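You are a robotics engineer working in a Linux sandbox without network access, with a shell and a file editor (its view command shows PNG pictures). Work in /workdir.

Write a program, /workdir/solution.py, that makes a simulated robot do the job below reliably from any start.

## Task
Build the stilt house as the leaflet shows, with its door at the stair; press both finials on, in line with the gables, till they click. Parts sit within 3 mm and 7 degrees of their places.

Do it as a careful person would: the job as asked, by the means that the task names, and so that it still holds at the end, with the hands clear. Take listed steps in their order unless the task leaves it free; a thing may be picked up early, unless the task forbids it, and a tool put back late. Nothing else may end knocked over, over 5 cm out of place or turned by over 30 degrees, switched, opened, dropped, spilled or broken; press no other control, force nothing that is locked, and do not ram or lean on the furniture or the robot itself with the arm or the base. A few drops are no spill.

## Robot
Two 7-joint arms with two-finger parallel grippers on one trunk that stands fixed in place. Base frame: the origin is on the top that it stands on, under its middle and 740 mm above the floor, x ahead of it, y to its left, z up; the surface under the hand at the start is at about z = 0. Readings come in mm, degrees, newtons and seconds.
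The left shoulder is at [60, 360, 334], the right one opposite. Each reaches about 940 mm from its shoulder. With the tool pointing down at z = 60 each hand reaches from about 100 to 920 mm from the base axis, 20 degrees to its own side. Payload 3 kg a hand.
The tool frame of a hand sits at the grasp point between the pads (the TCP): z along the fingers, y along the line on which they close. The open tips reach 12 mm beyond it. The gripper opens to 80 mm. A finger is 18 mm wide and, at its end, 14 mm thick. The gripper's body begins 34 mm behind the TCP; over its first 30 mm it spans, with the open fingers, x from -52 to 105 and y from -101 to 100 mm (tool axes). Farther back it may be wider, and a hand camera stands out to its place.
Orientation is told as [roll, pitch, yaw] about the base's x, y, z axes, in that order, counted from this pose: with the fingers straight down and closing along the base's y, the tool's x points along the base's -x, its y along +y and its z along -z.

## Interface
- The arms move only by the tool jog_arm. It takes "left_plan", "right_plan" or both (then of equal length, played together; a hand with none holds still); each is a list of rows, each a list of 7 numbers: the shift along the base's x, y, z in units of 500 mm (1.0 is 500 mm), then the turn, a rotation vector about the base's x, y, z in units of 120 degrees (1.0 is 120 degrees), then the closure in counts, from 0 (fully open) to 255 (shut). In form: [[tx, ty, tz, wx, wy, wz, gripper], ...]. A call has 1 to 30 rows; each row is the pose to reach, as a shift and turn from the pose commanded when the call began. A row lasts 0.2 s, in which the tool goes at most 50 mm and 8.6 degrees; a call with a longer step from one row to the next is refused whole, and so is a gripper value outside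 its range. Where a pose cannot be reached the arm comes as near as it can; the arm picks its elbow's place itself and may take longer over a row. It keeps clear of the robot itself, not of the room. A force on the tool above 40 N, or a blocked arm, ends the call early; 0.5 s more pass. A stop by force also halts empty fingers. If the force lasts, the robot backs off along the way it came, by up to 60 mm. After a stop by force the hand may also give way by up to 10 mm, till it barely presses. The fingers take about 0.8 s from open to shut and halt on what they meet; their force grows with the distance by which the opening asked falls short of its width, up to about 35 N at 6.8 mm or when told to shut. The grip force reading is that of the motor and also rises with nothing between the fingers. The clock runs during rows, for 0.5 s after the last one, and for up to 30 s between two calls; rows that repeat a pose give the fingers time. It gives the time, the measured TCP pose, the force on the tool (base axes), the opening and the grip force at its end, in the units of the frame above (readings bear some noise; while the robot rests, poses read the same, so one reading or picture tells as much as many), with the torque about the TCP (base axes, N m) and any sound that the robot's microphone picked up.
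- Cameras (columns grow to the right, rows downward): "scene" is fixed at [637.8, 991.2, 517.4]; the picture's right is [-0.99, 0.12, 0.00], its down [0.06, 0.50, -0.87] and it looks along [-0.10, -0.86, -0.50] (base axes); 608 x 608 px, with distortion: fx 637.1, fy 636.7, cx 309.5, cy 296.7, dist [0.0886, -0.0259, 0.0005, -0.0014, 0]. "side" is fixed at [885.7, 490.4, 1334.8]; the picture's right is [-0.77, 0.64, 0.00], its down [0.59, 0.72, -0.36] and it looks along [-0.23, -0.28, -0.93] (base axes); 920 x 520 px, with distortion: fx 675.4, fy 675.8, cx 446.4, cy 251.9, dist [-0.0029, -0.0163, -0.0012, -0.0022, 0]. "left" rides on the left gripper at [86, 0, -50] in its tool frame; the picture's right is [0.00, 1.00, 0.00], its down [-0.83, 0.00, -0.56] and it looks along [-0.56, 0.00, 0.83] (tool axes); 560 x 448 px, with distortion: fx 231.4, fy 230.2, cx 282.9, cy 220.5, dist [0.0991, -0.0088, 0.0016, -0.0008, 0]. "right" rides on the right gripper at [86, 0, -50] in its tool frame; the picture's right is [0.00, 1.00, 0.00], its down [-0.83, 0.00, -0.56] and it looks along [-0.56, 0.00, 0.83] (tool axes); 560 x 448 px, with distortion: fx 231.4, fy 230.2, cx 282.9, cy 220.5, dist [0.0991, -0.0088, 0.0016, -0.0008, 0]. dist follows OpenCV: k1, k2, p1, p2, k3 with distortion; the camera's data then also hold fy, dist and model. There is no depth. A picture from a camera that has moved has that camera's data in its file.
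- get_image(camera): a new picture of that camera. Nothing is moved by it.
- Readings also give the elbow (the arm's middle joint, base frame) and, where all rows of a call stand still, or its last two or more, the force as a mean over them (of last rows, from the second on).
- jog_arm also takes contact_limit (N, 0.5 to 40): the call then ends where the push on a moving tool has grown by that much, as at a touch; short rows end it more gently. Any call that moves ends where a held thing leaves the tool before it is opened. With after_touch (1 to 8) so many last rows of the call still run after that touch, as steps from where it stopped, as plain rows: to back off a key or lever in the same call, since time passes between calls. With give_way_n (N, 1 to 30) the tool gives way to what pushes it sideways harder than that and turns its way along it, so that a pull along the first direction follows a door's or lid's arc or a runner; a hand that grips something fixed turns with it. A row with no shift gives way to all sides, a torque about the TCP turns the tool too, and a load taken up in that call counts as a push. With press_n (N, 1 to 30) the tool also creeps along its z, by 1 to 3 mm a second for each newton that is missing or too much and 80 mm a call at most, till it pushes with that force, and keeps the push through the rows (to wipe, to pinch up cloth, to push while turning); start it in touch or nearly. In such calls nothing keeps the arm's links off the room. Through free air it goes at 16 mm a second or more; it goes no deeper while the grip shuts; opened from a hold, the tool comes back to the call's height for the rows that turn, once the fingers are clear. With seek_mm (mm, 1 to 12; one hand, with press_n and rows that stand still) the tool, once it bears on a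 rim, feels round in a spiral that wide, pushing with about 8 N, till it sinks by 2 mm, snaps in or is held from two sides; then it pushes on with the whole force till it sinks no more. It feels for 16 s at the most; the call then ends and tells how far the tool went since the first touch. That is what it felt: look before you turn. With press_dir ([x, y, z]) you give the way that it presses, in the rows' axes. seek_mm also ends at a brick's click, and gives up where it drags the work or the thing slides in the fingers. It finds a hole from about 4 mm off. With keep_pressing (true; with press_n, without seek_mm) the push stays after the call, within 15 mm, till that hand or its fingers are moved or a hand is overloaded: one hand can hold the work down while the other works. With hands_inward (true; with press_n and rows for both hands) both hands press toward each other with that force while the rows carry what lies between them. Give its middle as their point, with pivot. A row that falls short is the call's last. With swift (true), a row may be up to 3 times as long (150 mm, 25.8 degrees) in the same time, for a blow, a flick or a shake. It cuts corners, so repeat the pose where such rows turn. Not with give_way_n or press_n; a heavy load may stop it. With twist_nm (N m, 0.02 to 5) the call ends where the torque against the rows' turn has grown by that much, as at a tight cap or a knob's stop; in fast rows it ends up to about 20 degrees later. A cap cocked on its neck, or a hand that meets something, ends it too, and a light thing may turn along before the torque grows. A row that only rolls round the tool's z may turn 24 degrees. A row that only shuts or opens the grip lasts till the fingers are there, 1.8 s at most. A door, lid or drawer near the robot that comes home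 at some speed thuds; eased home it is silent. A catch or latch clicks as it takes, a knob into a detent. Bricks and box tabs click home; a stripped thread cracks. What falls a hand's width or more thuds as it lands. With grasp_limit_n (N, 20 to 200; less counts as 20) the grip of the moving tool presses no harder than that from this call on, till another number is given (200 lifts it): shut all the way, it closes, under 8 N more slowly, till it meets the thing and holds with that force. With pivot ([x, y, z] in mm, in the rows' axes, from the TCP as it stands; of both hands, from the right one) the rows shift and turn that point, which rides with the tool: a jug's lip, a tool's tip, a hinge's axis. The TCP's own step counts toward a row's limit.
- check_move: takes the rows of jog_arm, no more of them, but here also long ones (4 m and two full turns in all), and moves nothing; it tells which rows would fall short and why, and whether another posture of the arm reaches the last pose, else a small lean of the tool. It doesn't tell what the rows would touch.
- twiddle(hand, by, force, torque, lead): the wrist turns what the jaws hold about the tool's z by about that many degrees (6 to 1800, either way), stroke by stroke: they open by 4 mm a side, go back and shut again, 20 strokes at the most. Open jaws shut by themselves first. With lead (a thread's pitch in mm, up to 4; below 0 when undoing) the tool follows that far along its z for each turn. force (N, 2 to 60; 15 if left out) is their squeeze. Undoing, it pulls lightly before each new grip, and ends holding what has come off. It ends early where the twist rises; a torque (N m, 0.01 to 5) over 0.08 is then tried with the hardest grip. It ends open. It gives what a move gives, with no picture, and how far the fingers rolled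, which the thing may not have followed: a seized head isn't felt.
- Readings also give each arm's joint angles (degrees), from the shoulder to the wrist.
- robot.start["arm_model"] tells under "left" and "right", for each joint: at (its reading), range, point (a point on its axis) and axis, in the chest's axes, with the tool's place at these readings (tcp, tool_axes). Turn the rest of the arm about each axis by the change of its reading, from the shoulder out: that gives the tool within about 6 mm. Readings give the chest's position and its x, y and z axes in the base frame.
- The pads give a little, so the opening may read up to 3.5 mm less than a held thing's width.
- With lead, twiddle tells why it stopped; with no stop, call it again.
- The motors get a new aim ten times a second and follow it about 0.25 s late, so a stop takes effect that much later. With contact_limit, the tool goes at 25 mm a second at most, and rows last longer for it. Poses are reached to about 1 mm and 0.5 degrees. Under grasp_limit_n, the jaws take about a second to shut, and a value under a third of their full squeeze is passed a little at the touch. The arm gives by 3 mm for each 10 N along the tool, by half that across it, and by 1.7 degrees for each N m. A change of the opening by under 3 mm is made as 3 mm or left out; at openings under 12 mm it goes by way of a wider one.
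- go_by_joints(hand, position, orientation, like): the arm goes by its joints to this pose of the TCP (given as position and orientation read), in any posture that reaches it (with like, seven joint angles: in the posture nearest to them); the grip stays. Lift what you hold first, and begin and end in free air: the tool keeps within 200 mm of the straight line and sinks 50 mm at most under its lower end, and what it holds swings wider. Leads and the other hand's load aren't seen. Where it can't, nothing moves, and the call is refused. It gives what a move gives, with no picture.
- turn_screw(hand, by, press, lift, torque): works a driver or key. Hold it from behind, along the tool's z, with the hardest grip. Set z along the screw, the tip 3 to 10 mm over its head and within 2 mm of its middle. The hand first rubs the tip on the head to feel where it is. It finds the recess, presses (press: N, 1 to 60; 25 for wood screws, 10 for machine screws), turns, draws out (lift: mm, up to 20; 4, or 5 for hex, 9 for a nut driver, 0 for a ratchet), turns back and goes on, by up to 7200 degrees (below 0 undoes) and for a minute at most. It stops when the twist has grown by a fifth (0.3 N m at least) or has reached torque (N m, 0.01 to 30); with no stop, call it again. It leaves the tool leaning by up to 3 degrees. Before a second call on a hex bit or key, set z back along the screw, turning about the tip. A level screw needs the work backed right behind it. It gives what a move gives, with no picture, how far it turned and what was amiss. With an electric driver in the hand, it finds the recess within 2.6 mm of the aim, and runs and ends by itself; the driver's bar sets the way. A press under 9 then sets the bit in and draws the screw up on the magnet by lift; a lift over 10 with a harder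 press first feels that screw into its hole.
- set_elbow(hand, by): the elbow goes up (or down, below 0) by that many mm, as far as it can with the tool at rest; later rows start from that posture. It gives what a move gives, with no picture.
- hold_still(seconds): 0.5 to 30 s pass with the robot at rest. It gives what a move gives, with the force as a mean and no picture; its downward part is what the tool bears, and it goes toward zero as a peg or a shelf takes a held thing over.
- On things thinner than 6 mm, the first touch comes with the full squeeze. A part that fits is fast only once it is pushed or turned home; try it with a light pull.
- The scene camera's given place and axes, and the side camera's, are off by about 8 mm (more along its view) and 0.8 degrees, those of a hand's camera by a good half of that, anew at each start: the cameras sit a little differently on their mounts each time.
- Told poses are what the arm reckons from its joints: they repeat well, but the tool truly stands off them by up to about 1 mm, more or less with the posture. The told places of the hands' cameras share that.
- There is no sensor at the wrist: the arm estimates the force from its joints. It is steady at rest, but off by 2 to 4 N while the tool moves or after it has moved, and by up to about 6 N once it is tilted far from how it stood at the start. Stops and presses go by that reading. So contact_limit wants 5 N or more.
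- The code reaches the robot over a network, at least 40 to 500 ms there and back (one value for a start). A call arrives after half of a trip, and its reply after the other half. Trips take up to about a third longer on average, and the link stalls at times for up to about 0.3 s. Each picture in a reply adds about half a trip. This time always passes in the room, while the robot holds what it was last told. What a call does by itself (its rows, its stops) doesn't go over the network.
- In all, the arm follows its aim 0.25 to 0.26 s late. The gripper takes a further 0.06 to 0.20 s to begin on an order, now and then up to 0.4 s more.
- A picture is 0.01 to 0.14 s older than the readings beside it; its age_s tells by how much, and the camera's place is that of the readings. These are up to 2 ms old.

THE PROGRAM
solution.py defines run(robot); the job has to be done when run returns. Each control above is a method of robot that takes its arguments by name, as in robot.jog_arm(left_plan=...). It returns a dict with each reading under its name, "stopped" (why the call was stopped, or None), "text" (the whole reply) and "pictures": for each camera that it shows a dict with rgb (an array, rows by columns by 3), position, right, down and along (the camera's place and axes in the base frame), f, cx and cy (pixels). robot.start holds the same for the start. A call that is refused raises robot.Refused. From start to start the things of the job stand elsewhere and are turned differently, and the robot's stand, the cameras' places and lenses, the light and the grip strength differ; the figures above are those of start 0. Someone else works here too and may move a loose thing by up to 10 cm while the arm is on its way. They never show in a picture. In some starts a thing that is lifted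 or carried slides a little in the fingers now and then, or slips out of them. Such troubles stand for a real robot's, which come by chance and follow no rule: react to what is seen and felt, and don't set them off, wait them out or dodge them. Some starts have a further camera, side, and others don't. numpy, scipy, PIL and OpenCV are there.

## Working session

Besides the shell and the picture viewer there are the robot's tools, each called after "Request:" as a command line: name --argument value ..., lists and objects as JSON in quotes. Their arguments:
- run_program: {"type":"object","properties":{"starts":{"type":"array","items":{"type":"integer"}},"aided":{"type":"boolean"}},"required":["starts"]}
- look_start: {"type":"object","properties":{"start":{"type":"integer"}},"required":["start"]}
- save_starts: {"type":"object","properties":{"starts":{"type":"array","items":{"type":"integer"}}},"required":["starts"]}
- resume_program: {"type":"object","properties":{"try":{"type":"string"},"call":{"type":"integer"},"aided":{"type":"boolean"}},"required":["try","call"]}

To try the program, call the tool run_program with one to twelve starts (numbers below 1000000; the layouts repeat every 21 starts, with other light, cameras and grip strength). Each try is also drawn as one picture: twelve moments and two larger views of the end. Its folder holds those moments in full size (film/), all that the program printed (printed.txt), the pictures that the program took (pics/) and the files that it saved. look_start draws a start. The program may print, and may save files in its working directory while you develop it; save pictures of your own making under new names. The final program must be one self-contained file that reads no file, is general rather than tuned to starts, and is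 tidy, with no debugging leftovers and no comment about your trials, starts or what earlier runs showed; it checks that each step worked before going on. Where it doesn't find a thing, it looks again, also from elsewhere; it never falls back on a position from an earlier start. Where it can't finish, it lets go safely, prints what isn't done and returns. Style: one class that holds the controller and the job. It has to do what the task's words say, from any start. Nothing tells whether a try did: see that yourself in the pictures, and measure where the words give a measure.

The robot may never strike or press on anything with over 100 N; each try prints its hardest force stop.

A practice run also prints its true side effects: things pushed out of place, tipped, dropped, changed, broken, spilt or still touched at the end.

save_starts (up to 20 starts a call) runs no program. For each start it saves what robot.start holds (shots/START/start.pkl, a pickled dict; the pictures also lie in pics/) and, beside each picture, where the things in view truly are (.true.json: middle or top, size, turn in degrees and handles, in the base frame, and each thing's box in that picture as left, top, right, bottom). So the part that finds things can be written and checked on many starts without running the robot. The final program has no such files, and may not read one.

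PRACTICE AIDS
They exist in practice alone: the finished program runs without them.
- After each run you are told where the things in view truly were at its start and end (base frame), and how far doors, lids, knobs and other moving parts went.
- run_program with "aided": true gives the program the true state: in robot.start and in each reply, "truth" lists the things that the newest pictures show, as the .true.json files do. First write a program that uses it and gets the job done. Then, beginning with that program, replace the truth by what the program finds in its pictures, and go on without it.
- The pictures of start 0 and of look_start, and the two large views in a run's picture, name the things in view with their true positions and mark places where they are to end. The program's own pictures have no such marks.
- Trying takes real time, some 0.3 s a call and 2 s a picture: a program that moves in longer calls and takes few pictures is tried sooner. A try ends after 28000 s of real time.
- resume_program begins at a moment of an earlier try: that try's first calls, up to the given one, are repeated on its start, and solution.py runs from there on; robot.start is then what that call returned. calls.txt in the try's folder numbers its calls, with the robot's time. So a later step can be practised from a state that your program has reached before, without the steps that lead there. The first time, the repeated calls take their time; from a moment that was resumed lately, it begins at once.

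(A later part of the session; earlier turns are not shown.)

Request:
run_program --starts '[178,181,186,187,188,189,190,191,192,193,194,195]'

```text
start 178: the program ran to its end; ended at 1060 s after 537 calls; force stops 0; side effects: none; picture: runs/041_start178/film.png
truly, at the start (base frame, mm): garden board middle [504.0, 81.0, 9.0], turned -6.0 degrees; stilt middle [542.0, -245.0, 42.0], turned 90.0 degrees; stilt middle [494.0, -245.0, 42.0], turned 90.0 degrees; stilt middle [446.0, -245.0, 42.0], turned 90.0 degrees; stilt middle [398.0, -245.0, 42.0], turned 90.0 degrees; house floor middle [618.0, 364.0, 18.0], turned -66.0 degrees; window wall middle [508.0, -110.0, 37.0], turned 90.0 degrees; door wall middle [563.0, -110.0, 37.0], turned 90.0 degrees; gable middle [453.0, -110.0, 58.0], turned 90.0 degrees; gable middle [398.0, -110.0, 58.0], turned 90.0 degrees; tiled stair middle [514.0, 526.0, 29.0], turned -100.0 degrees; model jar middle [304.0, 561.0, 17.0], turned 26.0 degrees; house roof middle [436.0, 314.0, 45.0], turned 90.0 degrees; crossed finial middle [250.0, 318.0, 8.0], turned 12.0 degrees; crossed finial middle [339.0, 406.0, 8.0], turned 176.0 degrees; leaflet middle [230.0, 62.0, 133.0], turned 94.0 degrees
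truly, at the end (base frame, mm): garden board middle [504.0, 81.0, 9.0], turned -6.0 degrees; stilt middle [464.0, 129.0, 42.0], turned 84.0 degrees; stilt middle [552.0, 120.0, 41.0], turned 84.0 degrees; stilt middle [460.0, 87.0, 42.0], turned -6.0 degrees; stilt middle [548.0, 78.0, 42.0], turned 174.0 degrees; house floor middle [506.0, 104.0, 84.0], turned -6.0 degrees; window wall middle [509.0, 139.0, 95.0], turned 174.0 degrees; door wall middle [502.0, 69.0, 95.0], turned -6.0 degrees; gable middle [447.0, 110.0, 116.0], turned 84.0 degrees; gable middle [565.0, 98.0, 116.0], turned 84.0 degrees; tiled stair middle [498.0, 27.0, 42.0], turned -6.0 degrees; model jar middle [543.0, 14.0, 30.0], turned -177.0 degrees; house roof middle [507.0, 104.0, 151.0], turned 174.0 degrees; crossed finial middle [563.0, 98.0, 205.0], turned -5.0 degrees; crossed finial middle [450.0, 109.0, 205.0], turned 174.0 degrees
Trying again: the stilt has slid too far in the fingers.
Trying again: the stilt has left the fingers.
Trying again: the window wall has left the fingers.
Trying again: the finial is not where it was.
END clock 1060 cpu 128 real 1315 calls 537
MISHAPS [('stilt', 1), ('stilt', 1), ('window wall', 1), ('finial', 1)] OPEN []

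start 181: the program ran to its end; ended at 859 s after 449 calls; force stops 0; side effects: none; picture: runs/041_start181/film.png
truly, at the start (base frame, mm): garden board middle [511.0, 95.0, 9.0], turned 88.0 degrees; stilt middle [592.0, -245.0, 42.0], turned 90.0 degrees; stilt middle [544.0, -245.0, 42.0], turned 90.0 degrees; stilt middle [496.0, -245.0, 42.0], turned 90.0 degrees; stilt middle [448.0, -245.0, 42.0], turned 90.0 degrees; house floor middle [664.0, 320.0, 18.0], turned 142.0 degrees; window wall middle [558.0, -110.0, 37.0], turned 90.0 degrees; door wall middle [613.0, -110.0, 37.0], turned 90.0 degrees; gable middle [503.0, -110.0, 58.0], turned 90.0 degrees; gable middle [448.0, -110.0, 58.0], turned 90.0 degrees; tiled stair middle [691.0, 532.0, 29.0], turned 42.0 degrees; model jar middle [392.0, 469.0, 17.0], turned 106.0 degrees; house roof middle [472.0, 334.0, 45.0], turned -133.0 degrees; crossed finial middle [249.0, 334.0, 8.0], turned 151.0 degrees; crossed finial middle [447.0, 477.0, 8.0], turned 53.0 degrees; leaflet middle [237.0, 69.0, 133.0], turned 91.0 degrees
truly, at the end (base frame, mm): garden board middle [512.0, 95.0, 9.0], turned 88.0 degrees; stilt middle [466.0, 53.0, 42.0], turned 88.0 degrees; stilt middle [470.0, 141.0, 42.0], turned -92.0 degrees; stilt middle [508.0, 51.0, 41.0], turned 88.0 degrees; stilt middle [512.0, 139.0, 42.0], turned -92.0 degrees; house floor middle [489.0, 96.0, 84.0], turned 88.0 degrees; window wall middle [454.0, 97.0, 95.0], turned 88.0 degrees; door wall middle [525.0, 95.0, 95.0], turned 88.0 degrees; gable middle [488.0, 37.0, 116.0], turned -2.0 degrees; gable middle [491.0, 155.0, 116.0], turned 178.0 degrees; tiled stair middle [565.0, 93.0, 42.0], turned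 88.0 degrees; model jar middle [575.0, 140.0, 30.0], turned -31.0 degrees; house roof middle [490.0, 96.0, 151.0], turned 88.0 degrees; crossed finial middle [491.0, 153.0, 205.0], turned 89.0 degrees; crossed finial middle [488.0, 39.0, 205.0], turned -93.0 degrees
END clock 859 cpu 102 real 1123 calls 449
MISHAPS [] OPEN []

start 186: the program ran to its end; ended at 927 s after 488 calls; force stops 0; side effects: none; picture: runs/041_start186/film.png
truly, at the start (base frame, mm): garden board middle [486.0, 65.0, 9.0], turned 3.0 degrees; stilt middle [592.0, -245.0, 42.0], turned 90.0 degrees; stilt middle [544.0, -245.0, 42.0], turned 90.0 degrees; stilt middle [496.0, -245.0, 42.0], turned 90.0 degrees; stilt middle [448.0, -245.0, 42.0], turned 90.0 degrees; house floor middle [541.0, 288.0, 18.0], turned -34.0 degrees; window wall middle [558.0, -110.0, 37.0], turned 90.0 degrees; door wall middle [613.0, -110.0, 37.0], turned 90.0 degrees; gable middle [503.0, -110.0, 58.0], turned 90.0 degrees; gable middle [448.0, -110.0, 58.0], turned 90.0 degrees; tiled stair middle [482.0, 536.0, 29.0], turned -102.0 degrees; model jar middle [407.0, 294.0, 17.0], turned 41.0 degrees; house roof middle [624.0, 500.0, 45.0], turned -65.0 degrees; crossed finial middle [337.0, 382.0, 8.0], turned -103.0 degrees; crossed finial middle [260.0, 453.0, 8.0], turned -148.0 degrees
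truly, at the end (base frame, mm): garden board middle [488.0, 66.0, 9.0], turned 3.0 degrees; stilt middle [442.0, 108.0, 42.0], turned -87.0 degrees; stilt middle [530.0, 113.0, 42.0], turned 93.0 degrees; stilt middle [444.0, 66.0, 42.0], turned 3.0 degrees; stilt middle [532.0, 70.0, 41.0], turned -177.0 degrees; house floor middle [488.0, 89.0, 84.0], turned 3.0 degrees; window wall middle [486.0, 124.0, 95.0], turned -177.0 degrees; door wall middle [489.0, 54.0, 95.0], turned 3.0 degrees; gable middle [428.0, 85.0, 116.0], turned 93.0 degrees; gable middle [547.0, 92.0, 116.0], turned 93.0 degrees; tiled stair middle [492.0, 13.0, 42.0], turned 3.0 degrees; model jar middle [539.0, 6.0, 30.0], turned -111.0 degrees; house roof middle [488.0, 89.0, 151.0], turned 3.0 degrees; crossed finial middle [545.0, 92.0, 205.0], turned 3.0 degrees; crossed finial middle [431.0, 86.0, 205.0], turned 3.0 degrees
Trying again: the finial is not where it was.
END clock 927 cpu 139 real 1223 calls 488
MISHAPS [('finial', 1)] OPEN []

start 187: the program ran to its end; ended at 942 s after 435 calls; force stops 0; side effects: hut finial1 on the floor; picture: runs/041_start187/film.png
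truly, at the start (base frame, mm): garden board middle [452.0, 136.0, 9.0], turned 11.0 degrees; stilt middle [492.0, -195.0, 42.0], turned 90.0 degrees; stilt middle [444.0, -195.0, 42.0], turned 90.0 degrees; stilt middle [396.0, -195.0, 42.0], turned 90.0 degrees; stilt middle [348.0, -195.0, 42.0], turned 90.0 degrees; house floor middle [513.0, 345.0, 18.0], turned 96.0 degrees; window wall middle [458.0, -60.0, 37.0], turned 90.0 degrees; door wall middle [513.0, -60.0, 37.0], turned 90.0 degrees; gable middle [403.0, -60.0, 58.0], turned 90.0 degrees; gable middle [348.0, -60.0, 58.0], turned 90.0 degrees; tiled stair middle [547.0, 595.0, 29.0], turned -131.0 degrees; model jar middle [167.0, 576.0, 17.0], turned -120.0 degrees; house roof middle [369.0, 382.0, 45.0], turned -102.0 degrees; crossed finial middle [499.0, 507.0, 8.0], turned -16.0 degrees; crossed finial middle [222.0, 344.0, 8.0], turned 18.0 degrees; leaflet middle [207.0, 48.0, 133.0], turned 92.0 degrees
truly, at the end (base frame, mm): garden board middle [453.0, 136.0, 9.0], turned 11.0 degrees; stilt middle [401.0, 170.0, 42.0], turned -79.0 degrees; stilt middle [488.0, 187.0, 42.0], turned -79.0 degrees; stilt middle [409.0, 129.0, 42.0], turned -169.0 degrees; stilt middle [496.0, 146.0, 42.0], turned -169.0 degrees; house floor middle [449.0, 158.0, 84.0], turned -169.0 degrees; window wall middle [442.0, 193.0, 95.0], turned -169.0 degrees; door wall middle [456.0, 123.0, 95.0], turned -169.0 degrees; gable middle [391.0, 146.0, 116.0], turned 101.0 degrees; gable middle [508.0, 169.0, 116.0], turned 101.0 degrees; tiled stair middle [463.0, 81.0, 44.0], turned 11.0 degrees; model jar middle [510.0, 84.0, 30.0], turned 73.0 degrees; house roof middle [450.0, 158.0, 151.0], turned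 -169.0 degrees; crossed finial middle [394.0, 147.0, 205.0], turned -169.0 degrees; crossed finial middle [595.0, 523.0, -723.0], turned 128.0 degrees
Trying again: the finial has left the fingers.
Not done, since the finial is not found again. Not in place: finial.
END clock 942 cpu 110 real 1207 calls 435
MISHAPS [('finial', 1)] OPEN ['finial']

start 188: the program ran to its end; ended at 828 s after 439 calls; force stops 0; side effects: none; picture: runs/041_start188/film.png
truly, at the start (base frame, mm): garden board middle [557.0, 94.0, 9.0], turned 80.0 degrees; stilt middle [592.0, -245.0, 42.0], turned 90.0 degrees; stilt middle [544.0, -245.0, 42.0], turned 90.0 degrees; stilt middle [496.0, -245.0, 42.0], turned 90.0 degrees; stilt middle [448.0, -245.0, 42.0], turned 90.0 degrees; house floor middle [646.0, 300.0, 18.0], turned 27.0 degrees; window wall middle [558.0, -110.0, 37.0], turned 90.0 degrees; door wall middle [613.0, -110.0, 37.0], turned 90.0 degrees; gable middle [503.0, -110.0, 58.0], turned 90.0 degrees; gable middle [448.0, -110.0, 58.0], turned 90.0 degrees; tiled stair middle [671.0, 521.0, 29.0], turned -2.0 degrees; model jar middle [367.0, 479.0, 17.0], turned -84.0 degrees; house roof middle [469.0, 337.0, 45.0], turned 86.0 degrees; crossed finial middle [519.0, 512.0, 8.0], turned 58.0 degrees; crossed finial middle [633.0, 435.0, 8.0], turned -29.0 degrees; leaflet middle [242.0, 156.0, 133.0], turned 86.0 degrees
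truly, at the end (base frame, mm): garden board middle [557.0, 94.0, 9.0], turned 80.0 degrees; stilt middle [506.0, 58.0, 42.0], turned -100.0 degrees; stilt middle [521.0, 145.0, 42.0], turned 81.0 degrees; stilt middle [548.0, 51.0, 42.0], turned 80.0 degrees; stilt middle [562.0, 138.0, 42.0], turned -100.0 degrees; house floor middle [535.0, 98.0, 84.0], turned -99.0 degrees; window wall middle [500.0, 104.0, 95.0], turned 81.0 degrees; door wall middle [570.0, 92.0, 95.0], turned 81.0 degrees; gable middle [525.0, 39.0, 116.0], turned -9.0 degrees; gable middle [545.0, 156.0, 116.0], turned 171.0 degrees; tiled stair middle [610.0, 86.0, 42.0], turned 80.0 degrees; model jar middle [626.0, 131.0, 30.0], turned 146.0 degrees; house roof middle [535.0, 98.0, 151.0], turned -99.0 degrees; crossed finial middle [544.0, 154.0, 205.0], turned 81.0 degrees; crossed finial middle [526.0, 41.0, 205.0], turned 81.0 degrees; leaflet middle [242.0, 156.0, 133.0], turned 86.0 degrees
Trying again: the roof is not where it was.
END clock 828 cpu 101 real 1117 calls 439
MISHAPS [('roof', 1)] OPEN []

start 189: the program ran to its end; ended at 1066 s after 493 calls; force stops 0; side effects: none; picture: runs/041_start189/film.png
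truly, at the start (base frame, mm): garden board middle [556.0, 97.0, 9.0], turned -162.0 degrees; stilt middle [592.0, -245.0, 42.0], turned 90.0 degrees; stilt middle [544.0, -245.0, 42.0], turned 90.0 degrees; stilt middle [496.0, -245.0, 42.0], turned 90.0 degrees; stilt middle [448.0, -245.0, 42.0], turned 90.0 degrees; house floor middle [618.0, 347.0, 18.0], turned 59.0 degrees; window wall middle [558.0, -110.0, 37.0], turned 90.0 degrees; door wall middle [613.0, -110.0, 37.0], turned 90.0 degrees; gable middle [503.0, -110.0, 58.0], turned 90.0 degrees; gable middle [448.0, -110.0, 58.0], turned 90.0 degrees; tiled stair middle [703.0, 481.0, 29.0], turned 53.0 degrees; model jar middle [622.0, 571.0, 17.0], turned -62.0 degrees; house roof middle [447.0, 314.0, 45.0], turned 90.0 degrees; crossed finial middle [425.0, 436.0, 8.0], turned -115.0 degrees; crossed finial middle [316.0, 353.0, 8.0], turned 172.0 degrees
truly, at the end (base frame, mm): garden board middle [557.0, 97.0, 9.0], turned -162.0 degrees; stilt middle [612.0, 69.0, 41.0], turned 109.0 degrees; stilt middle [529.0, 41.0, 42.0], turned 108.0 degrees; stilt middle [599.0, 109.0, 42.0], turned 18.0 degrees; stilt middle [516.0, 81.0, 42.0], turned 18.0 degrees; house floor middle [564.0, 75.0, 84.0], turned 19.0 degrees; window wall middle [576.0, 41.0, 95.0], turned 19.0 degrees; door wall middle [553.0, 108.0, 95.0], turned 19.0 degrees; gable middle [620.0, 94.0, 116.0], turned 109.0 degrees; gable middle [508.0, 56.0, 116.0], turned 109.0 degrees; tiled stair middle [540.0, 148.0, 42.0], turned -162.0 degrees; model jar middle [493.0, 140.0, 30.0], turned 122.0 degrees; house roof middle [565.0, 75.0, 151.0], turned 19.0 degrees; crossed finial middle [619.0, 94.0, 205.0], turned 18.0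 degrees; crossed finial middle [511.0, 57.0, 205.0], turned -161.0 degrees
Trying again: the jar has left the fingers.
Trying again: the roof has left the fingers.
END clock 1066 cpu 122 real 1344 calls 493
MISHAPS [('jar', 1), ('roof', 1)] OPEN []

start 190: the program ran to its end; ended at 1126 s after 559 calls; force stops 0; side effects: none; picture: runs/041_start190/film.png
truly, at the start (base frame, mm): garden board middle [519.0, 75.0, 9.0], turned -91.0 degrees; stilt middle [592.0, -245.0, 42.0], turned 90.0 degrees; stilt middle [544.0, -245.0, 42.0], turned 90.0 degrees; stilt middle [496.0, -245.0, 42.0], turned 90.0 degrees; stilt middle [448.0, -245.0, 42.0], turned 90.0 degrees; house floor middle [644.0, 275.0, 18.0], turned -1.0 degrees; window wall middle [558.0, -110.0, 37.0], turned 90.0 degrees; door wall middle [613.0, -110.0, 37.0], turned 90.0 degrees; gable middle [503.0, -110.0, 58.0], turned 90.0 degrees; gable middle [448.0, -110.0, 58.0], turned 90.0 degrees; tiled stair middle [446.0, 569.0, 29.0], turned 52.0 degrees; model jar middle [324.0, 386.0, 17.0], turned -50.0 degrees; house roof middle [464.0, 355.0, 45.0], turned 79.0 degrees; crossed finial middle [638.0, 508.0, 8.0], turned 103.0 degrees; crossed finial middle [324.0, 461.0, 8.0], turned -37.0 degrees; leaflet middle [236.0, -10.0, 133.0], turned 104.0 degrees
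truly, at the end (base frame, mm): garden board middle [519.0, 75.0, 9.0], turned -91.0 degrees; stilt middle [563.0, 119.0, 42.0], turned 89.0 degrees; stilt middle [562.0, 30.0, 41.0], turned 90.0 degrees; stilt middle [520.0, 31.0, 42.0], turned 90.0 degrees; house floor middle [542.0, 75.0, 84.0], turned -92.0 degrees; window wall middle [577.0, 74.0, 95.0], turned 88.0 degrees; door wall middle [506.0, 76.0, 95.0], turned 88.0 degrees; gable middle [544.0, 134.0, 116.0], turned 178.0 degrees; gable middle [540.0, 15.0, 116.0], turned -2.0 degrees; tiled stair middle [465.0, 76.0, 42.0], turned -91.0 degrees; model jar middle [456.0, 30.0, 30.0], turned -3.0 degrees; house roof middle [542.0, 75.0, 151.0], turned -92.0 degrees; crossed finial middle [549.0, 150.0, 26.0], turned -95.0 degrees; crossed finial middle [544.0, 132.0, 205.0], turned 89.0 degrees
Trying again: the stilt cannot be gripped.
Trying again: the window wall has left the fingers.
Trying again: the window wall had to be drawn out.
Trying again: the finial has left the fingers.
Trying again: the finial cannot be gripped.
Trying again: the finial cannot be gripped.
Trying again: the finial cannot be gripped.
Trying again: the finial cannot be gripped.
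Trying again: the finial cannot be gripped.
Not done, since the finial cannot be gripped. Not in place: finial.
END clock 1126 cpu 188 real 1403 calls 559
MISHAPS [('stilt', 4), ('window wall', 2), ('finial', 5), ('finial', 20)] OPEN ['finial']

start 191: the program ran to its end; ended at 749 s after 400 calls; force stops 0; side effects: none; picture: runs/041_start191/film.png
truly, at the start (base frame, mm): garden board middle [596.0, 83.0, 9.0], turned -177.0 degrees; stilt middle [592.0, -245.0, 42.0], turned 90.0 degrees; stilt middle [544.0, -245.0, 42.0], turned 90.0 degrees; stilt middle [496.0, -245.0, 42.0], turned 90.0 degrees; stilt middle [448.0, -245.0, 42.0], turned 90.0 degrees; house floor middle [454.0, 576.0, 18.0], turned -166.0 degrees; window wall middle [558.0, -110.0, 37.0], turned 90.0 degrees; door wall middle [613.0, -110.0, 37.0], turned 90.0 degrees; gable middle [503.0, -110.0, 58.0], turned 90.0 degrees; gable middle [448.0, -110.0, 58.0], turned 90.0 degrees; tiled stair middle [681.0, 505.0, 29.0], turned -171.0 degrees; model jar middle [328.0, 324.0, 17.0], turned -153.0 degrees; house roof middle [488.0, 315.0, 45.0], turned -12.0 degrees; crossed finial middle [683.0, 262.0, 8.0], turned 32.0 degrees; crossed finial middle [659.0, 414.0, 8.0], turned -72.0 degrees; leaflet middle [213.0, 33.0, 133.0], turned 94.0 degrees
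truly, at the end (base frame, mm): garden board middle [596.0, 83.0, 9.0], turned -177.0 degrees; stilt middle [643.0, 41.0, 41.0], turned 93.0 degrees; stilt middle [554.0, 37.0, 42.0], turned 93.0 degrees; stilt middle [640.0, 84.0, 42.0], turned -177.0 degrees; stilt middle [552.0, 80.0, 41.0], turned -177.0 degrees; house floor middle [597.0, 61.0, 84.0], turned -177.0 degrees; window wall middle [599.0, 25.0, 95.0], turned 3.0 degrees; door wall middle [595.0, 96.0, 95.0], turned 3.0 degrees; gable middle [657.0, 64.0, 116.0], turned 93.0 degrees; gable middle [538.0, 58.0, 116.0], turned 93.0 degrees; tiled stair middle [594.0, 137.0, 42.0], turned -178.0 degrees; model jar middle [546.0, 144.0, 30.0], turned -144.0 degrees; house roof middle [598.0, 61.0, 151.0], turned 3.0 degrees; crossed finial middle [655.0, 64.0, 205.0], turned 3.0 degrees; crossed finial middle [541.0, 58.0, 205.0], turned -178.0 degrees
END clock 749 cpu 86 real 997 calls 400
MISHAPS [] OPEN []

start 192: the program ran to its end; ended at 816 s after 452 calls; force stops 0; side effects: none; picture: runs/041_start192/film.png
truly, at the start (base frame, mm): garden board middle [603.0, 128.0, 9.0], turned 84.0 degrees; stilt middle [592.0, -195.0, 42.0], turned 90.0 degrees; stilt middle [544.0, -195.0, 42.0], turned 90.0 degrees; stilt middle [496.0, -195.0, 42.0], turned 90.0 degrees; stilt middle [448.0, -195.0, 42.0], turned 90.0 degrees; house floor middle [551.0, 334.0, 18.0], turned -14.0 degrees; window wall middle [558.0, -60.0, 37.0], turned 90.0 degrees; door wall middle [613.0, -60.0, 37.0], turned 90.0 degrees; gable middle [503.0, -60.0, 58.0], turned 90.0 degrees; gable middle [448.0, -60.0, 58.0], turned 90.0 degrees; tiled stair middle [382.0, 311.0, 29.0], turned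 20.0 degrees; model jar middle [481.0, 495.0, 17.0], turned -77.0 degrees; house roof middle [630.0, 564.0, 45.0], turned -63.0 degrees; crossed finial middle [366.0, 497.0, 8.0], turned -11.0 degrees; crossed finial middle [382.0, 195.0, 8.0], turned -4.0 degrees
truly, at the end (base frame, mm): garden board middle [605.0, 129.0, 9.0], turned 84.0 degrees; stilt middle [557.0, 90.0, 42.0], turned -96.0 degrees; stilt middle [566.0, 178.0, 41.0], turned -96.0 degrees; stilt middle [599.0, 86.0, 41.0], turned -96.0 degrees; stilt middle [608.0, 173.0, 42.0], turned -96.0 degrees; house floor middle [582.0, 132.0, 84.0], turned -96.0 degrees; window wall middle [547.0, 135.0, 95.0], turned 84.0 degrees; door wall middle [617.0, 128.0, 95.0], turned 84.0 degrees; gable middle [576.0, 72.0, 116.0], turned 174.0 degrees; gable middle [588.0, 190.0, 116.0], turned 174.0 degrees; tiled stair middle [658.0, 123.0, 42.0], turned 84.0 degrees; model jar middle [672.0, 169.0, 30.0], turned 97.0 degrees; house roof middle [582.0, 131.0, 151.0], turned -96.0 degrees; crossed finial middle [588.0, 187.0, 205.0], turned 85.0 degrees; crossed finial middle [576.0, 74.0, 205.0], turned -96.0 degrees
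END clock 816 cpu 93 real 1083 calls 452
MISHAPS [] OPEN []

start 193: the program ran to its end; ended at 755 s after 419 calls; force stops 0; side effects: none; picture: runs/041_start193/film.png
truly, at the start (base frame, mm): garden board middle [577.0, 110.0, 9.0], turned -11.0 degrees; stilt middle [592.0, -245.0, 42.0], turned 90.0 degrees; stilt middle [544.0, -245.0, 42.0], turned 90.0 degrees; stilt middle [496.0, -245.0, 42.0], turned 90.0 degrees; stilt middle [448.0, -245.0, 42.0], turned 90.0 degrees; house floor middle [611.0, 331.0, 18.0], turned 85.0 degrees; window wall middle [558.0, -110.0, 37.0], turned 90.0 degrees; door wall middle [613.0, -110.0, 37.0], turned 90.0 degrees; gable middle [503.0, -110.0, 58.0], turned 90.0 degrees; gable middle [448.0, -110.0, 58.0], turned 90.0 degrees; tiled stair middle [572.0, 469.0, 29.0], turned -18.0 degrees; model jar middle [709.0, 332.0, 17.0], turned -131.0 degrees; house roof middle [410.0, 343.0, 45.0], turned 175.0 degrees; crossed finial middle [701.0, 388.0, 8.0], turned 153.0 degrees; crossed finial middle [513.0, 588.0, 8.0], turned -95.0 degrees; leaflet middle [216.0, 4.0, 133.0], turned 105.0 degrees
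truly, at the end (base frame, mm): garden board middle [578.0, 110.0, 9.0], turned -11.0 degrees; stilt middle [543.0, 162.0, 42.0], turned 79.0 degrees; stilt middle [630.0, 146.0, 41.0], turned 79.0 degrees; stilt middle [535.0, 121.0, 42.0], turned 169.0 degrees; stilt middle [622.0, 104.0, 42.0], turned 169.0 degrees; house floor middle [583.0, 133.0, 84.0], turned -11.0 degrees; window wall middle [589.0, 168.0, 95.0], turned 169.0 degrees; door wall middle [576.0, 98.0, 95.0], turned 169.0 degrees; gable middle [524.0, 144.0, 116.0], turned -101.0 degrees; gable middle [640.0, 122.0, 116.0], turned -101.0 degrees; tiled stair middle [568.0, 58.0, 42.0], turned -11.0 degrees; model jar middle [612.0, 41.0, 30.0], turned -171.0 degrees; house roof middle [584.0, 133.0, 151.0], turned 169.0 degrees; crossed finial middle [528.0, 144.0, 205.0], turned 170.0 degrees; crossed finial middle [640.0, 122.0, 205.0], turned -11.0 degrees
END clock 755 cpu 97 real 1042 calls 419
MISHAPS [] OPEN []

start 194: the program ran to its end; ended at 765 s after 438 calls; force stops 0; side effects: none; picture: runs/041_start194/film.png
truly, at the start (base frame, mm): garden board middle [531.0, 60.0, 9.0], turned 90.0 degrees; stilt middle [592.0, -245.0, 42.0], turned 90.0 degrees; stilt middle [544.0, -245.0, 42.0], turned 90.0 degrees; stilt middle [496.0, -245.0, 42.0], turned 90.0 degrees; stilt middle [448.0, -245.0, 42.0], turned 90.0 degrees; house floor middle [653.0, 346.0, 18.0], turned 79.0 degrees; window wall middle [558.0, -110.0, 37.0], turned 90.0 degrees; door wall middle [613.0, -110.0, 37.0], turned 90.0 degrees; gable middle [503.0, -110.0, 58.0], turned 90.0 degrees; gable middle [448.0, -110.0, 58.0], turned 90.0 degrees; tiled stair middle [500.0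, 511.0, 29.0], turned -151.0 degrees; model jar middle [711.0, 218.0, 17.0], turned -113.0 degrees; house roof middle [455.0, 342.0, 45.0], turned -44.0 degrees; crossed finial middle [325.0, 384.0, 8.0], turned 99.0 degrees; crossed finial middle [631.0, 493.0, 8.0], turned -87.0 degrees; leaflet middle [198.0, 64.0, 133.0], turned 100.0 degrees
truly, at the end (base frame, mm): garden board middle [531.0, 61.0, 9.0], turned 90.0 degrees; stilt middle [487.0, 16.0, 42.0], turned 90.0 degrees; stilt middle [487.0, 104.0, 41.0], turned 90.0 degrees; stilt middle [530.0, 16.0, 41.0], turned 90.0 degrees; stilt middle [529.0, 105.0, 42.0], turned -90.0 degrees; house floor middle [509.0, 61.0, 84.0], turned -90.0 degrees; window wall middle [473.0, 61.0, 95.0], turned 90.0 degrees; door wall middle [544.0, 61.0, 95.0], turned 90.0 degrees; gable middle [509.0, 2.0, 116.0], turned 0.0 degrees; gable middle [509.0, 121.0, 116.0], turned -180.0 degrees; tiled stair middle [585.0, 61.0, 42.0], turned 90.0 degrees; model jar middle [593.0, 108.0, 30.0], turned 103.0 degrees; house roof middle [509.0, 62.0, 151.0], turned -90.0 degrees; crossed finial middle [509.0, 5.0, 205.0], turned -90.0 degrees; crossed finial middle [509.0, 119.0, 205.0], turned 90.0 degrees
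Trying again: the finial is not where it was.
END clock 765 cpu 95 real 1048 calls 438
MISHAPS [('finial', 1)] OPEN []

start 195: the program ran to its end; ended at 1193 s after 647 calls; force stops 0; side effects: none; picture: runs/041_start195/film.png
truly, at the start (base frame, mm): garden board middle [586.0, 79.0, 9.0], turned -169.0 degrees; stilt middle [592.0, -245.0, 42.0], turned 90.0 degrees; stilt middle [544.0, -245.0, 42.0], turned 90.0 degrees; stilt middle [496.0, -245.0, 42.0], turned 90.0 degrees; stilt middle [448.0, -245.0, 42.0], turned 90.0 degrees; house floor middle [684.0, 516.0, 18.0], turned -82.0 degrees; window wall middle [558.0, -110.0, 37.0], turned 90.0 degrees; door wall middle [613.0, -110.0, 37.0], turned 90.0 degrees; gable middle [503.0, -110.0, 58.0], turned 90.0 degrees; gable middle [448.0, -110.0, 58.0], turned 90.0 degrees; tiled stair middle [528.0, 481.0, 29.0], turned -158.0 degrees; model jar middle [514.0, 418.0, 17.0], turned 89.0 degrees; house roof middle [464.0, 290.0, 45.0], turned -177.0 degrees; crossed finial middle [422.0, 17.0, 8.0], turned -169.0 degrees; crossed finial middle [611.0, 390.0, 8.0], turned -107.0 degrees; leaflet middle [215.0, 10.0, 133.0], turned 86.0 degrees
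truly, at the end (base frame, mm): garden board middle [586.0, 80.0, 9.0], turned -169.0 degrees; stilt middle [543.0, 70.0, 41.0], turned -79.0 degrees; stilt middle [637.0, 45.0, 41.0], turned -79.0 degrees; stilt middle [551.0, 28.0, 42.0], turned -79.0 degrees; stilt middle [629.0, 86.0, 42.0], turned -169.0 degrees; house floor middle [590.0, 57.0, 84.0], turned 11.0 degrees; window wall middle [597.0, 23.0, 95.0], turned 11.0 degrees; door wall middle [584.0, 92.0, 95.0], turned 11.0 degrees; gable middle [649.0, 69.0, 116.0], turned 101.0 degrees; gable middle [532.0, 45.0, 116.0], turned 101.0 degrees; tiled stair middle [575.0, 132.0, 42.0], turned -169.0 degrees; model jar middle [528.0, 132.0, 30.0], turned 28.0 degrees; house roof middle [590.0, 57.0, 151.0], turned -169.0 degrees; crossed finial middle [646.0, 68.0, 205.0], turned 11.0 degrees; crossed finial middle [534.0, 46.0, 205.0], turned -169.0 degrees
Trying again: the stilt has left the fingers.
Trying again: the gable does not go in.
Trying again: the stair has left the fingers.
Trying again: the roof has left the fingers.
Trying again: the roof is not where it was.
Trying again: the finial has left the fingers.
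Trying again: the finial has left the fingers.
END clock 1193 cpu 160 real 1539 calls 647
MISHAPS [('stilt', 1), ('gable', 1), ('stair', 1), ('roof', 2), ('finial', 1), ('finial', 1)] OPEN []
```

```bash
cd /workdir; sed -n '/== stair/,/== roof/p' runs/041_start187/log.txt | cut -c1-150; tail -22 runs/041_start187/log.txt | cut -c1-170; echo ------; sed -n 1,16p runs/041_start190/log.txt | cut -c1-330; grep -n -A22 "== finial 13" runs/041_start190/log.txt | sed -n 1,40p | cut -c1-150
```

```text
== stair 10 @call 277 t=594
 plan left c128 w32 lean 40/40 open 52/38
 [290] confirm m0.90 [-0.8  0.   0.3] [-0. -0.  0.]
 [305] load m0.77/0.80 s22 [-8.7 -0.4 16.6] [-0.2  4.3  0.3] base [ 0.3  0.3 -0.1] [-0. -0. -0.] vis [211, 116]
 [311] load m0.67/0.77 s0 [0.1 0.1 0.1] [0.  0.1 0. ] base [-0.1  0.1 -0.1] [-0.  -0.1 -0. ] vis [211, 119]
 [314] load m0.62/0.62 s0 [-0.1 -0.1  0. ] [ 0.2 -0.1 -0. ] base [-0.1 -0.2  0.1] [-0. -0.  0.] vis [172, 139]
 lower 1.4 F [-0.8  3.7  5.3] off [0.5 0.  1.4]
   [318] jog_arm stopped=stopped in row 2 (left hand): the force on the tool changed by as much as was asked; the commanded pose now lies on the row's
  rub 2 1.4 -> 1.3
 [322] seat m0.58 [ 0.3 -1.3  0.7] [-1.   0.2  0.1]
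== roof 11 @call 322 t=702
 [393] load m0.23/0.12 s0 [-0.1  0.3 -0.2] [-0.1  0.4  0.1] base None vis [133]
   [395] jog_arm stopped=stopped in row 9 (left hand): the force on the tool changed by as much as was asked; the commanded pose now lies on the row's line, as far along 
 lower 2.0 F [-1.2  2.6 -1. ] off [0.4 0.3 2. ]
 put down [525.2 458.6   8. ]
 plan left c92 w16 lean 40/50 open 36/32
 [402] confirm m0.39 [-2.3  0.   0. ] [-0.   0.  15.2]
   [407] jog_arm stopped=stopped in row 14 (left hand): the held thing left the tool; the commanded pose is now the measured one heard: thud
   [408] hold_still stopped=None heard: thud
 [408] MISS finial by lose m0.39 at [563.9 335.  121. ] held
Trying again: the finial has left the fingers.
   find level=True 0.00 None
   find level=False 0.00 None
  [416] best place finial m0.00 views 3 [564.  335.   16.2] [0.52, -0.64, 0.56]
   find level=True 0.00 None
   find level=False 0.00 None
  [425] best place finial m0.00 views 6 [564.2 335.1  16.2] [0.53, -0.64, 0.56]
   find level=True 0.00 None
   find level=False 0.00 None
  [432] best place finial m0.00 views 9 [564.1 335.1  16.2] [0.52, -0.64, 0.56]
Not done, since the finial is not found again. Not in place: finial.
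END clock 942 cpu 110 real 1207 calls 435
MISHAPS [('finial', 1)] OPEN ['finial']
------
board 0.36 [520  78   9]; leafle 0.47 [234  -8 133]; window 0.61 [ 558 -109   37]; door w 0.53 [ 613 -109   37]; gable 0.69 [ 502 -109   58]; gable 0.68 [ 447 -109   58]; stilt 0.61 [ 544 -244   41]; stilt 0.54 [ 592 -244   41]; stilt 0.30 [332 377  42]; stilt 0.59 [ 496 -244   41]; roof 0.86 [465 355  45]; floor 0.86 [645 275  
eyes [-0.5  3.6 -0.1] [ 0.   0.2 -0.3] [ 3.1 -2.5 -5.4] [-0.2  0.2  0.4]
== stilt 0 @call 34 t=70
 plan right c18 w12 lean 0/0 open 32/28
 [39] confirm m0.72 [-0.1  1.2 -0. ] [-0.   0.  -0.7]
 [49] load m0.68/0.72 s2 [ 0.   0.4 -1.7] [-0.2 -0.9  0.7] base [-0. -0.  0.] [-0.  0. -0.] vis [141, 78]
 [52] load m0.73/0.73 s0 [ 0.6  0.1 -0. ] [-0.   0.4 -0.1] base [-0. -0. -0.] [ 0. -0. -0.] vis [127, 75]
 lower 0.3 F [-0.2  0.9  2.3] off [0.2 0.2 0.2]
 [58] seat m0.73 [0.2 0.2 0. ] [-0.  -0.2  0.5]
== stilt 1 @call 58 t=118
 plan right c5 w12 lean 0/0 open 32/28
 [61] confirm m0.76 [-0.   1.2  0. ] [-0.   0.  -1.9]
 [70] load m0.71/0.75 s1 [-0.8  0.1 -0.3] [ 0.2 -1.3  0.2] base [ 0. -0. -0.] [ 0.1  0.  -0. ] vis [128, 81]
 [73] load m0.73/0.71 s1 [ 0.7 -0.1 -0. ] [0.  0.5 0.3] base [0. 0. 0.] [-0. -0.  0.] vis [131, 78]
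 lower -0.1 F [-2.2 -0.5  3.2] off [-0.1  0.2 -0.1]
 [79] seat m0.72 [-0.2  0.1  0.2] [-0.1 -0.1  0.7]
178:== finial 13 @call 528 t=1039
179- [528] MISS finial by lose m0.66 at [549.4 150.   26.1] 
180-Trying again: the finial cannot be gripped.
181-  [535] best place finial m0.72 views 3 [549.5 149.7  25.4] [-0.63, -0.78, 0.02]
182-  [536] best place finial m0.73 views 3 [549.4 149.6  25.3] [-0.63, -0.78, 0.02]
183-  check door 0.00/0 stil 0.00/0 stil 0.04/4 stil 0.06/2 floo 0.50/405 stai 0.51/81 stil 0.00/0 gabl 0.67/460 gabl 0.00/0 wind 0.00/3 boar 0.72/791
184:== finial 13 @call 536 t=1059
185- [536] MISS finial by lose m0.75 at [549.4 149.6  25.3] 
186-Trying again: the finial cannot be gripped.
187-  [542] best place finial m0.69 views 3 [549.6 149.8  26.1] [-0.63, -0.78, 0.02]
188-  [543] best place finial m0.69 views 3 [549.7 149.9  26.2] [-0.63, -0.78, 0.01]
189-  check door 0.00/0 stil 0.00/0 stil 0.05/4 stil 0.05/2 floo 0.60/405 stai 0.60/84 stil 0.00/0 gabl 0.67/460 gabl 0.00/0 wind 0.00/3 roof 0.81/785
190:== finial 13 @call 543 t=1078
191- [543] MISS finial by lose m0.77 at [549.7 149.9  26.2] 
192-Trying again: the finial cannot be gripped.
193-  [549] best place finial m0.71 views 3 [549.4 149.9  25.8] [-0.63, -0.78, 0.01]
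194-  [550] best place finial m0.71 views 3 [549.4 149.8  25.7] [-0.63, -0.78, 0.01]
195-  check door 0.00/0 stil 0.00/0 stil 0.04/4 stil 0.02/2 floo 0.61/406 stai 0.48/83 stil 0.00/0 gabl 0.69/458 gabl 0.00/0 wind 0.16/4 roof 0.80/787
196:== finial 13 @call 550 t=1097
197- [550] MISS finial by lose m0.77 at [549.4 149.8  25.7] 
198-Trying again: the finial cannot be gripped.
199-  [556] best place finial m0.68 views 3 [549.6 150.   26.3] [-0.63, -0.78, 0.02]
200-  [557] best place finial m0.68 views 3 [549.6 150.   26.3] [-0.63, -0.78, 0.01]
201-  check door 0.00/0 stil 0.00/0 stil 0.06/4 stil 0.06/2 floo 0.66/405 stai 0.50/84 stil 0.00/0 gabl 0.68/458 gabl 0.00/0 wind 0.14/4 roof 0.80/783
202:== finial 13 @call 557 t=1115
203- [557] MISS finial by lose m0.77 at [549.6 150.   26.3] 
204-Not done, since the finial cannot be gripped. Not in place: finial.
205-END clock 1126 cpu 188 real 1403 calls 559
206-MISHAPS [('stilt', 4), ('window wall', 2), ('finial', 5), ('finial', 20)] OPEN ['finial']
```

View /workdir/runs/041_start190/film.png

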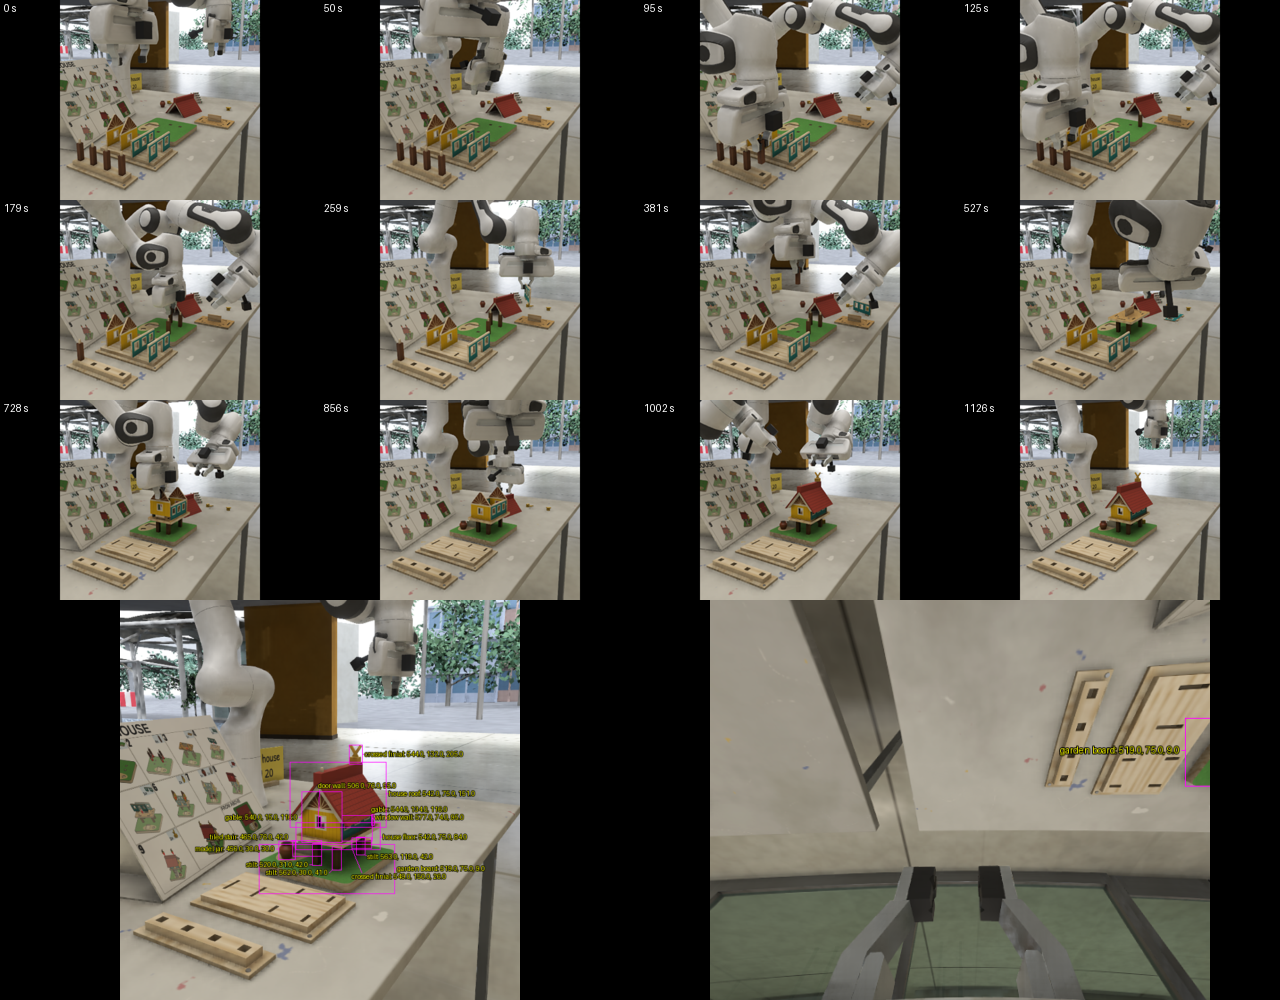

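```bash
cd /workdir/dev; grep -n "== finial" ../runs/041_start187/log.txt; sed -n '/== finial 13/,/put down/p' ../runs/041_start187/log.txt | cut -c1-140 | tail -8;  python calls.py 041_start187 386 408 | cut -c1-150;  python sn.py 041_start187:387 041_start187:393 041_start187:402 041_start190:536 2>&1 | tail -3
```

```text
92:== finial 12 @call 345 t=750
100:== finial 12 @call 367 t=793
109:== finial 13 @call 382 t=820
== finial 13 @call 382 t=820
 plan left c265 w19.3 lean 45/45 open 39/35
 [386] confirm m0.84 [ 0.5 -0.   0.2] [ 0.  -0.   0.1]
 [393] load m0.23/0.12 s0 [-0.1  0.3 -0.2] [-0.1  0.4  0.1] base None vis [133]
   [395] jog_arm stopped=stopped in row 9 (left hand): the force on the tool changed by as much as was asked; the commanded pose now lies on
 lower 2.0 F [-1.2  2.6 -1. ] off [0.4 0.3 2. ]
 put down [525.2 458.6   8. ]
386 img left
387 jog_ l 1  t831 [235.2 361.2  47.7] [-0. 45. 40.] F [-0.3  2.5 -0.6] w39.8 g0  
388 jog_ l 8 {'contact_limit': 9} t834 [213.1 342.1  19.2] [ 0. 45. 40.] F [ 1.   2.5 -0.3] w39.8 g0  
389 jog_ l 1  t836 [213.2 342.2  19.4] [ 0. 45. 40.] F [ 1.3  2.5 -0.1] w15.6 g33  
390 jog_ l 5  t837 [234.5 360.7  47.1] [ 0. 45. 40.] F [ 0.3  2.2 -1.1] w15.6 g33  
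391 jog_ l 20  t842 [507.9 428.4  47.5] [ 0. 46.  0.] F [-1.8  3.3 -2.1] w15.6 g33  
392 jog_ l 5  t844 [560.9 450.8  47.4] [-0. 45. -8.] F [ 0.2  1.8 -1.6] w15.6 g34  
393 img left
394 jog_ l 7 {'contact_limit': 12} t847 [532.6 455.4  27.9] [ 0. 44. -8.] F [-1.   1.2 -0.6] w15.6 g33  
395 jog_ l 9 {'contact_limit': 8} t850 [532.9 455.3  19.6] [ 0. 44. -8.] F [-1.2  2.6 -1. ] w15.6 g33 stopped in row 9 (left hand): the force on the t
396 jog_ l 1  t852 [532.9 455.3  19.5] [ 0. 44. -8.] F [-1.4  2.6 -1.2] w35.6 g0  
397 jog_ l 6  t854 [560.  450.2  48.1] [ 0. 44. -8.] F [-0.4  3.2 -1.9] w35.6 g0  
398 go_b r 0  t857 [325.1 -37.9 292.5] [  0. -44.  70.] F [0.4 1.3 1.8] w28.1 g0  
399 jog_ r 10  t859 [602.1  55.3 299. ] [  0. -44. 130.] F [2.1 0.1 1.3] w28.1 g0  
400 jog_ l 1  t860 [559.8 450.6  47.9] [ 1. 44. -8.] F [-1.2  1.1 -1.8] w35.6 g0  
401 jog_ l 4  t862 [564.5 436.3  47.5] [ -0.  40. -30.] F [-0.9  0.8 -0.6] w35.6 g0  
402 img left
403 jog_ l 2  t864 [566.1 448.4  47.9] [  0.  40. -15.] F [-0.2  1.7 -1.4] w35.6 g0  
404 jog_ l 9 {'contact_limit': 9} t867 [540.4 453.5  17.5] [  0.  40. -15.] F [ 0.1  1.8 -1.3] w35.6 g0  
405 jog_ l 1  t868 [540.2 453.7  17.3] [  0.  40. -15.] F [-0.2  1.8 -1.5] w15.3 g33  
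406 jog_ l 5  t870 [564.2 447.1  48.2] [  0.  40. -15.] F [-0.2  1.7 -1.7] w15.3 g33  
407 jog_ l 20  t874 [560.5 338.3 129.3] [  0.   6. -51.] F [-0.6  1.3 -0.7] w0.0 g26 stopped in row 14 (left hand): the held thing left the tool; the 
408 hold l 0 {'seconds': 0.5} t875 [560.5 338.4 129.2] [  0.   6. -51.] F [-0.5  1.3 -0.9] w0.0 g26  thud
    b,V,T=snap(R,c[-1]); b.things=b.without(b.things,T)+T
                 ~^^^^
IndexError: list index out of range
```

View /workdir/v/a.png

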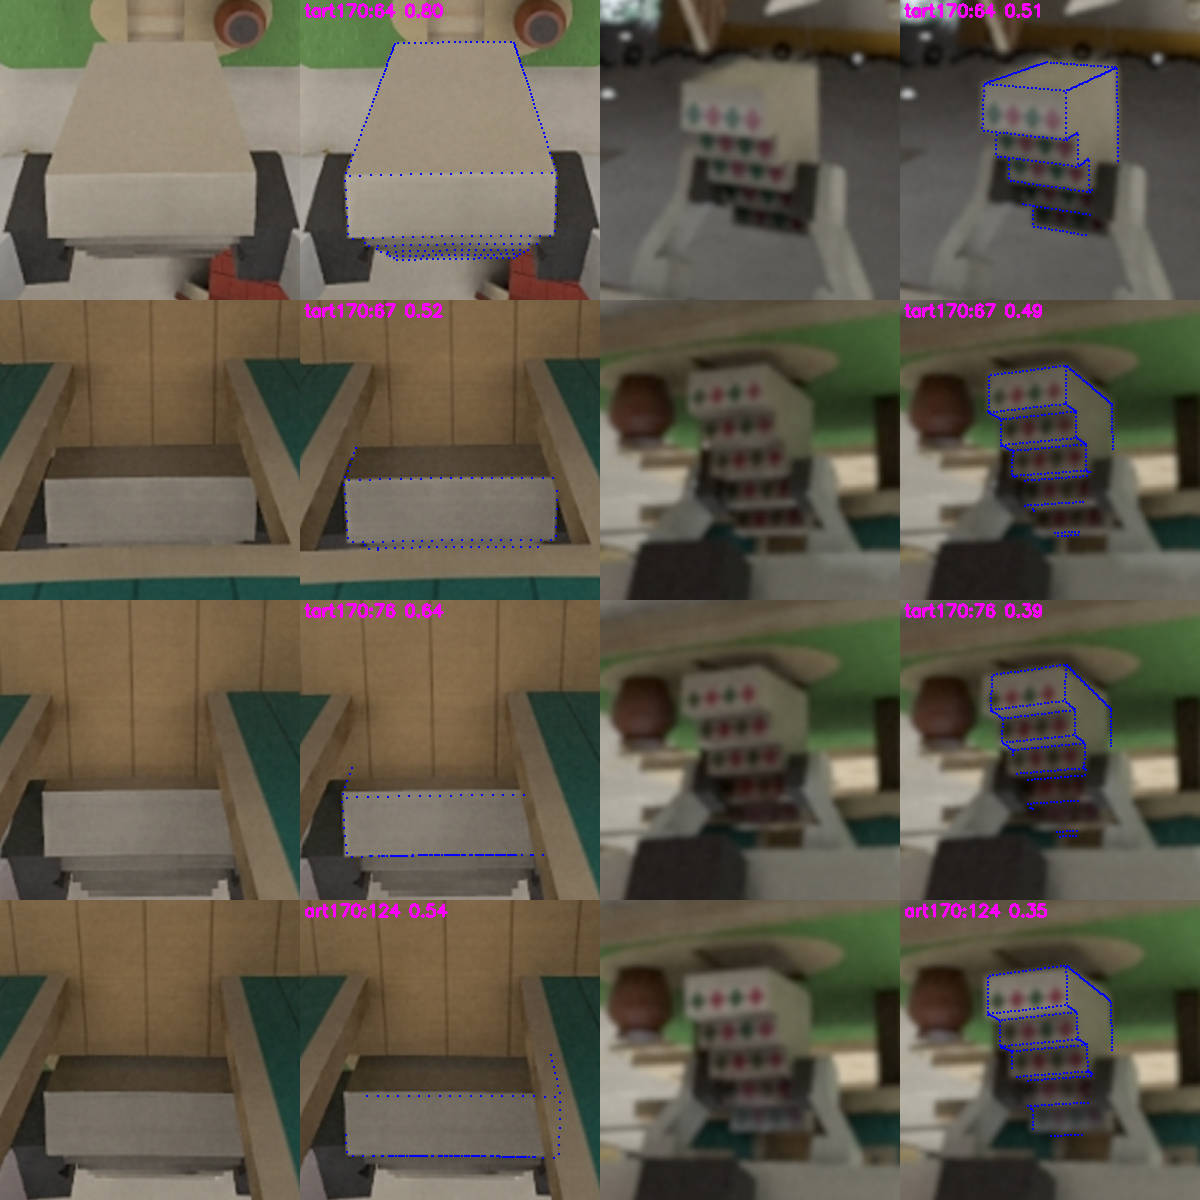

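```bash
cd /workdir/dev; rm ../v/a.png; python sn.py 041_start187:386 041_start187:393 041_start187:402 041_start190:536 2>&1 | tail -3; grep -n "def finial_shape" -A24 ../src/p2_shapes.py
```

```text
219:    def finial_shape(self):
220-        solids = [self.prism(self.rectangle(0, 0, 16, 16), 0, 12)]
221-        for side in (-1, 1):
222-            along = np.array([side * np.sin(np.radians(35.5)), np.cos(np.radians(35.5))])
223-            across = np.array([along[1], -along[0]])
224-            arm = [(0, 17.6) + along * a + across * b for a in (-8.5, 18.85) for b in (-2.25, 2.25)]
225-            solids.append(self.prism(arm, -2, 2, 0))
226-        slanting = [(np.array([0, 1.5, 16.4]), np.array([0, 0.581, 0.814]), 37.8),
227-                    (np.array([0, 0, 6.0]), np.array([0, 0.927, 0.375]), 19.3)]
228-        socket = (self.on_plane(self.oval(0, 0, 3.15, 12), 0), np.array([0, 0, -1.0]))
229-        return self.make_shape(solids, lambda *_: "yellow", [socket], step=1, colour="yellow",
230-                               symmetry=2, pinches=[((0, 0, z), axis, 16, (3, 6, 9, 12))
231-                                                    for z in (9, 11) for axis in np.eye(3)[:2]]
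232-                               + [((0, 0, 17.1), (0, 0, 1), 34.3, (6, 9, 12))]
233-                               + [(point * (1, side, 1), axis * (1, side, 1), width, (7, 10), self.FAIR_COST)
234-                                  for point, axis, width in slanting for side in (-1, 1)])
235-
236-    def leaflet_shape(self):
237-        solids = [self.prism([(-96, 0), (96, 0), (-55, 264), (-60, 264)], -210, 210, 1)]
238-        face = self.pose((96, 0, 0), (0, -29.8, 0)) @ self.pose(turn=(69.3, 69.3, 69.3))
239-        prints = [("red", 127, 56, 24), ("red", -25, 64, 12), ("red", 153, 149, 10),
240-                  ("green", -150, 228, 16), ("green", -50, 208, 14), ("green", -152, 116, 14),
241-                  ("green", 50, 206, 12), ("green", 152, 204, 10)]
242-
243-        def paint(point, normal):
```

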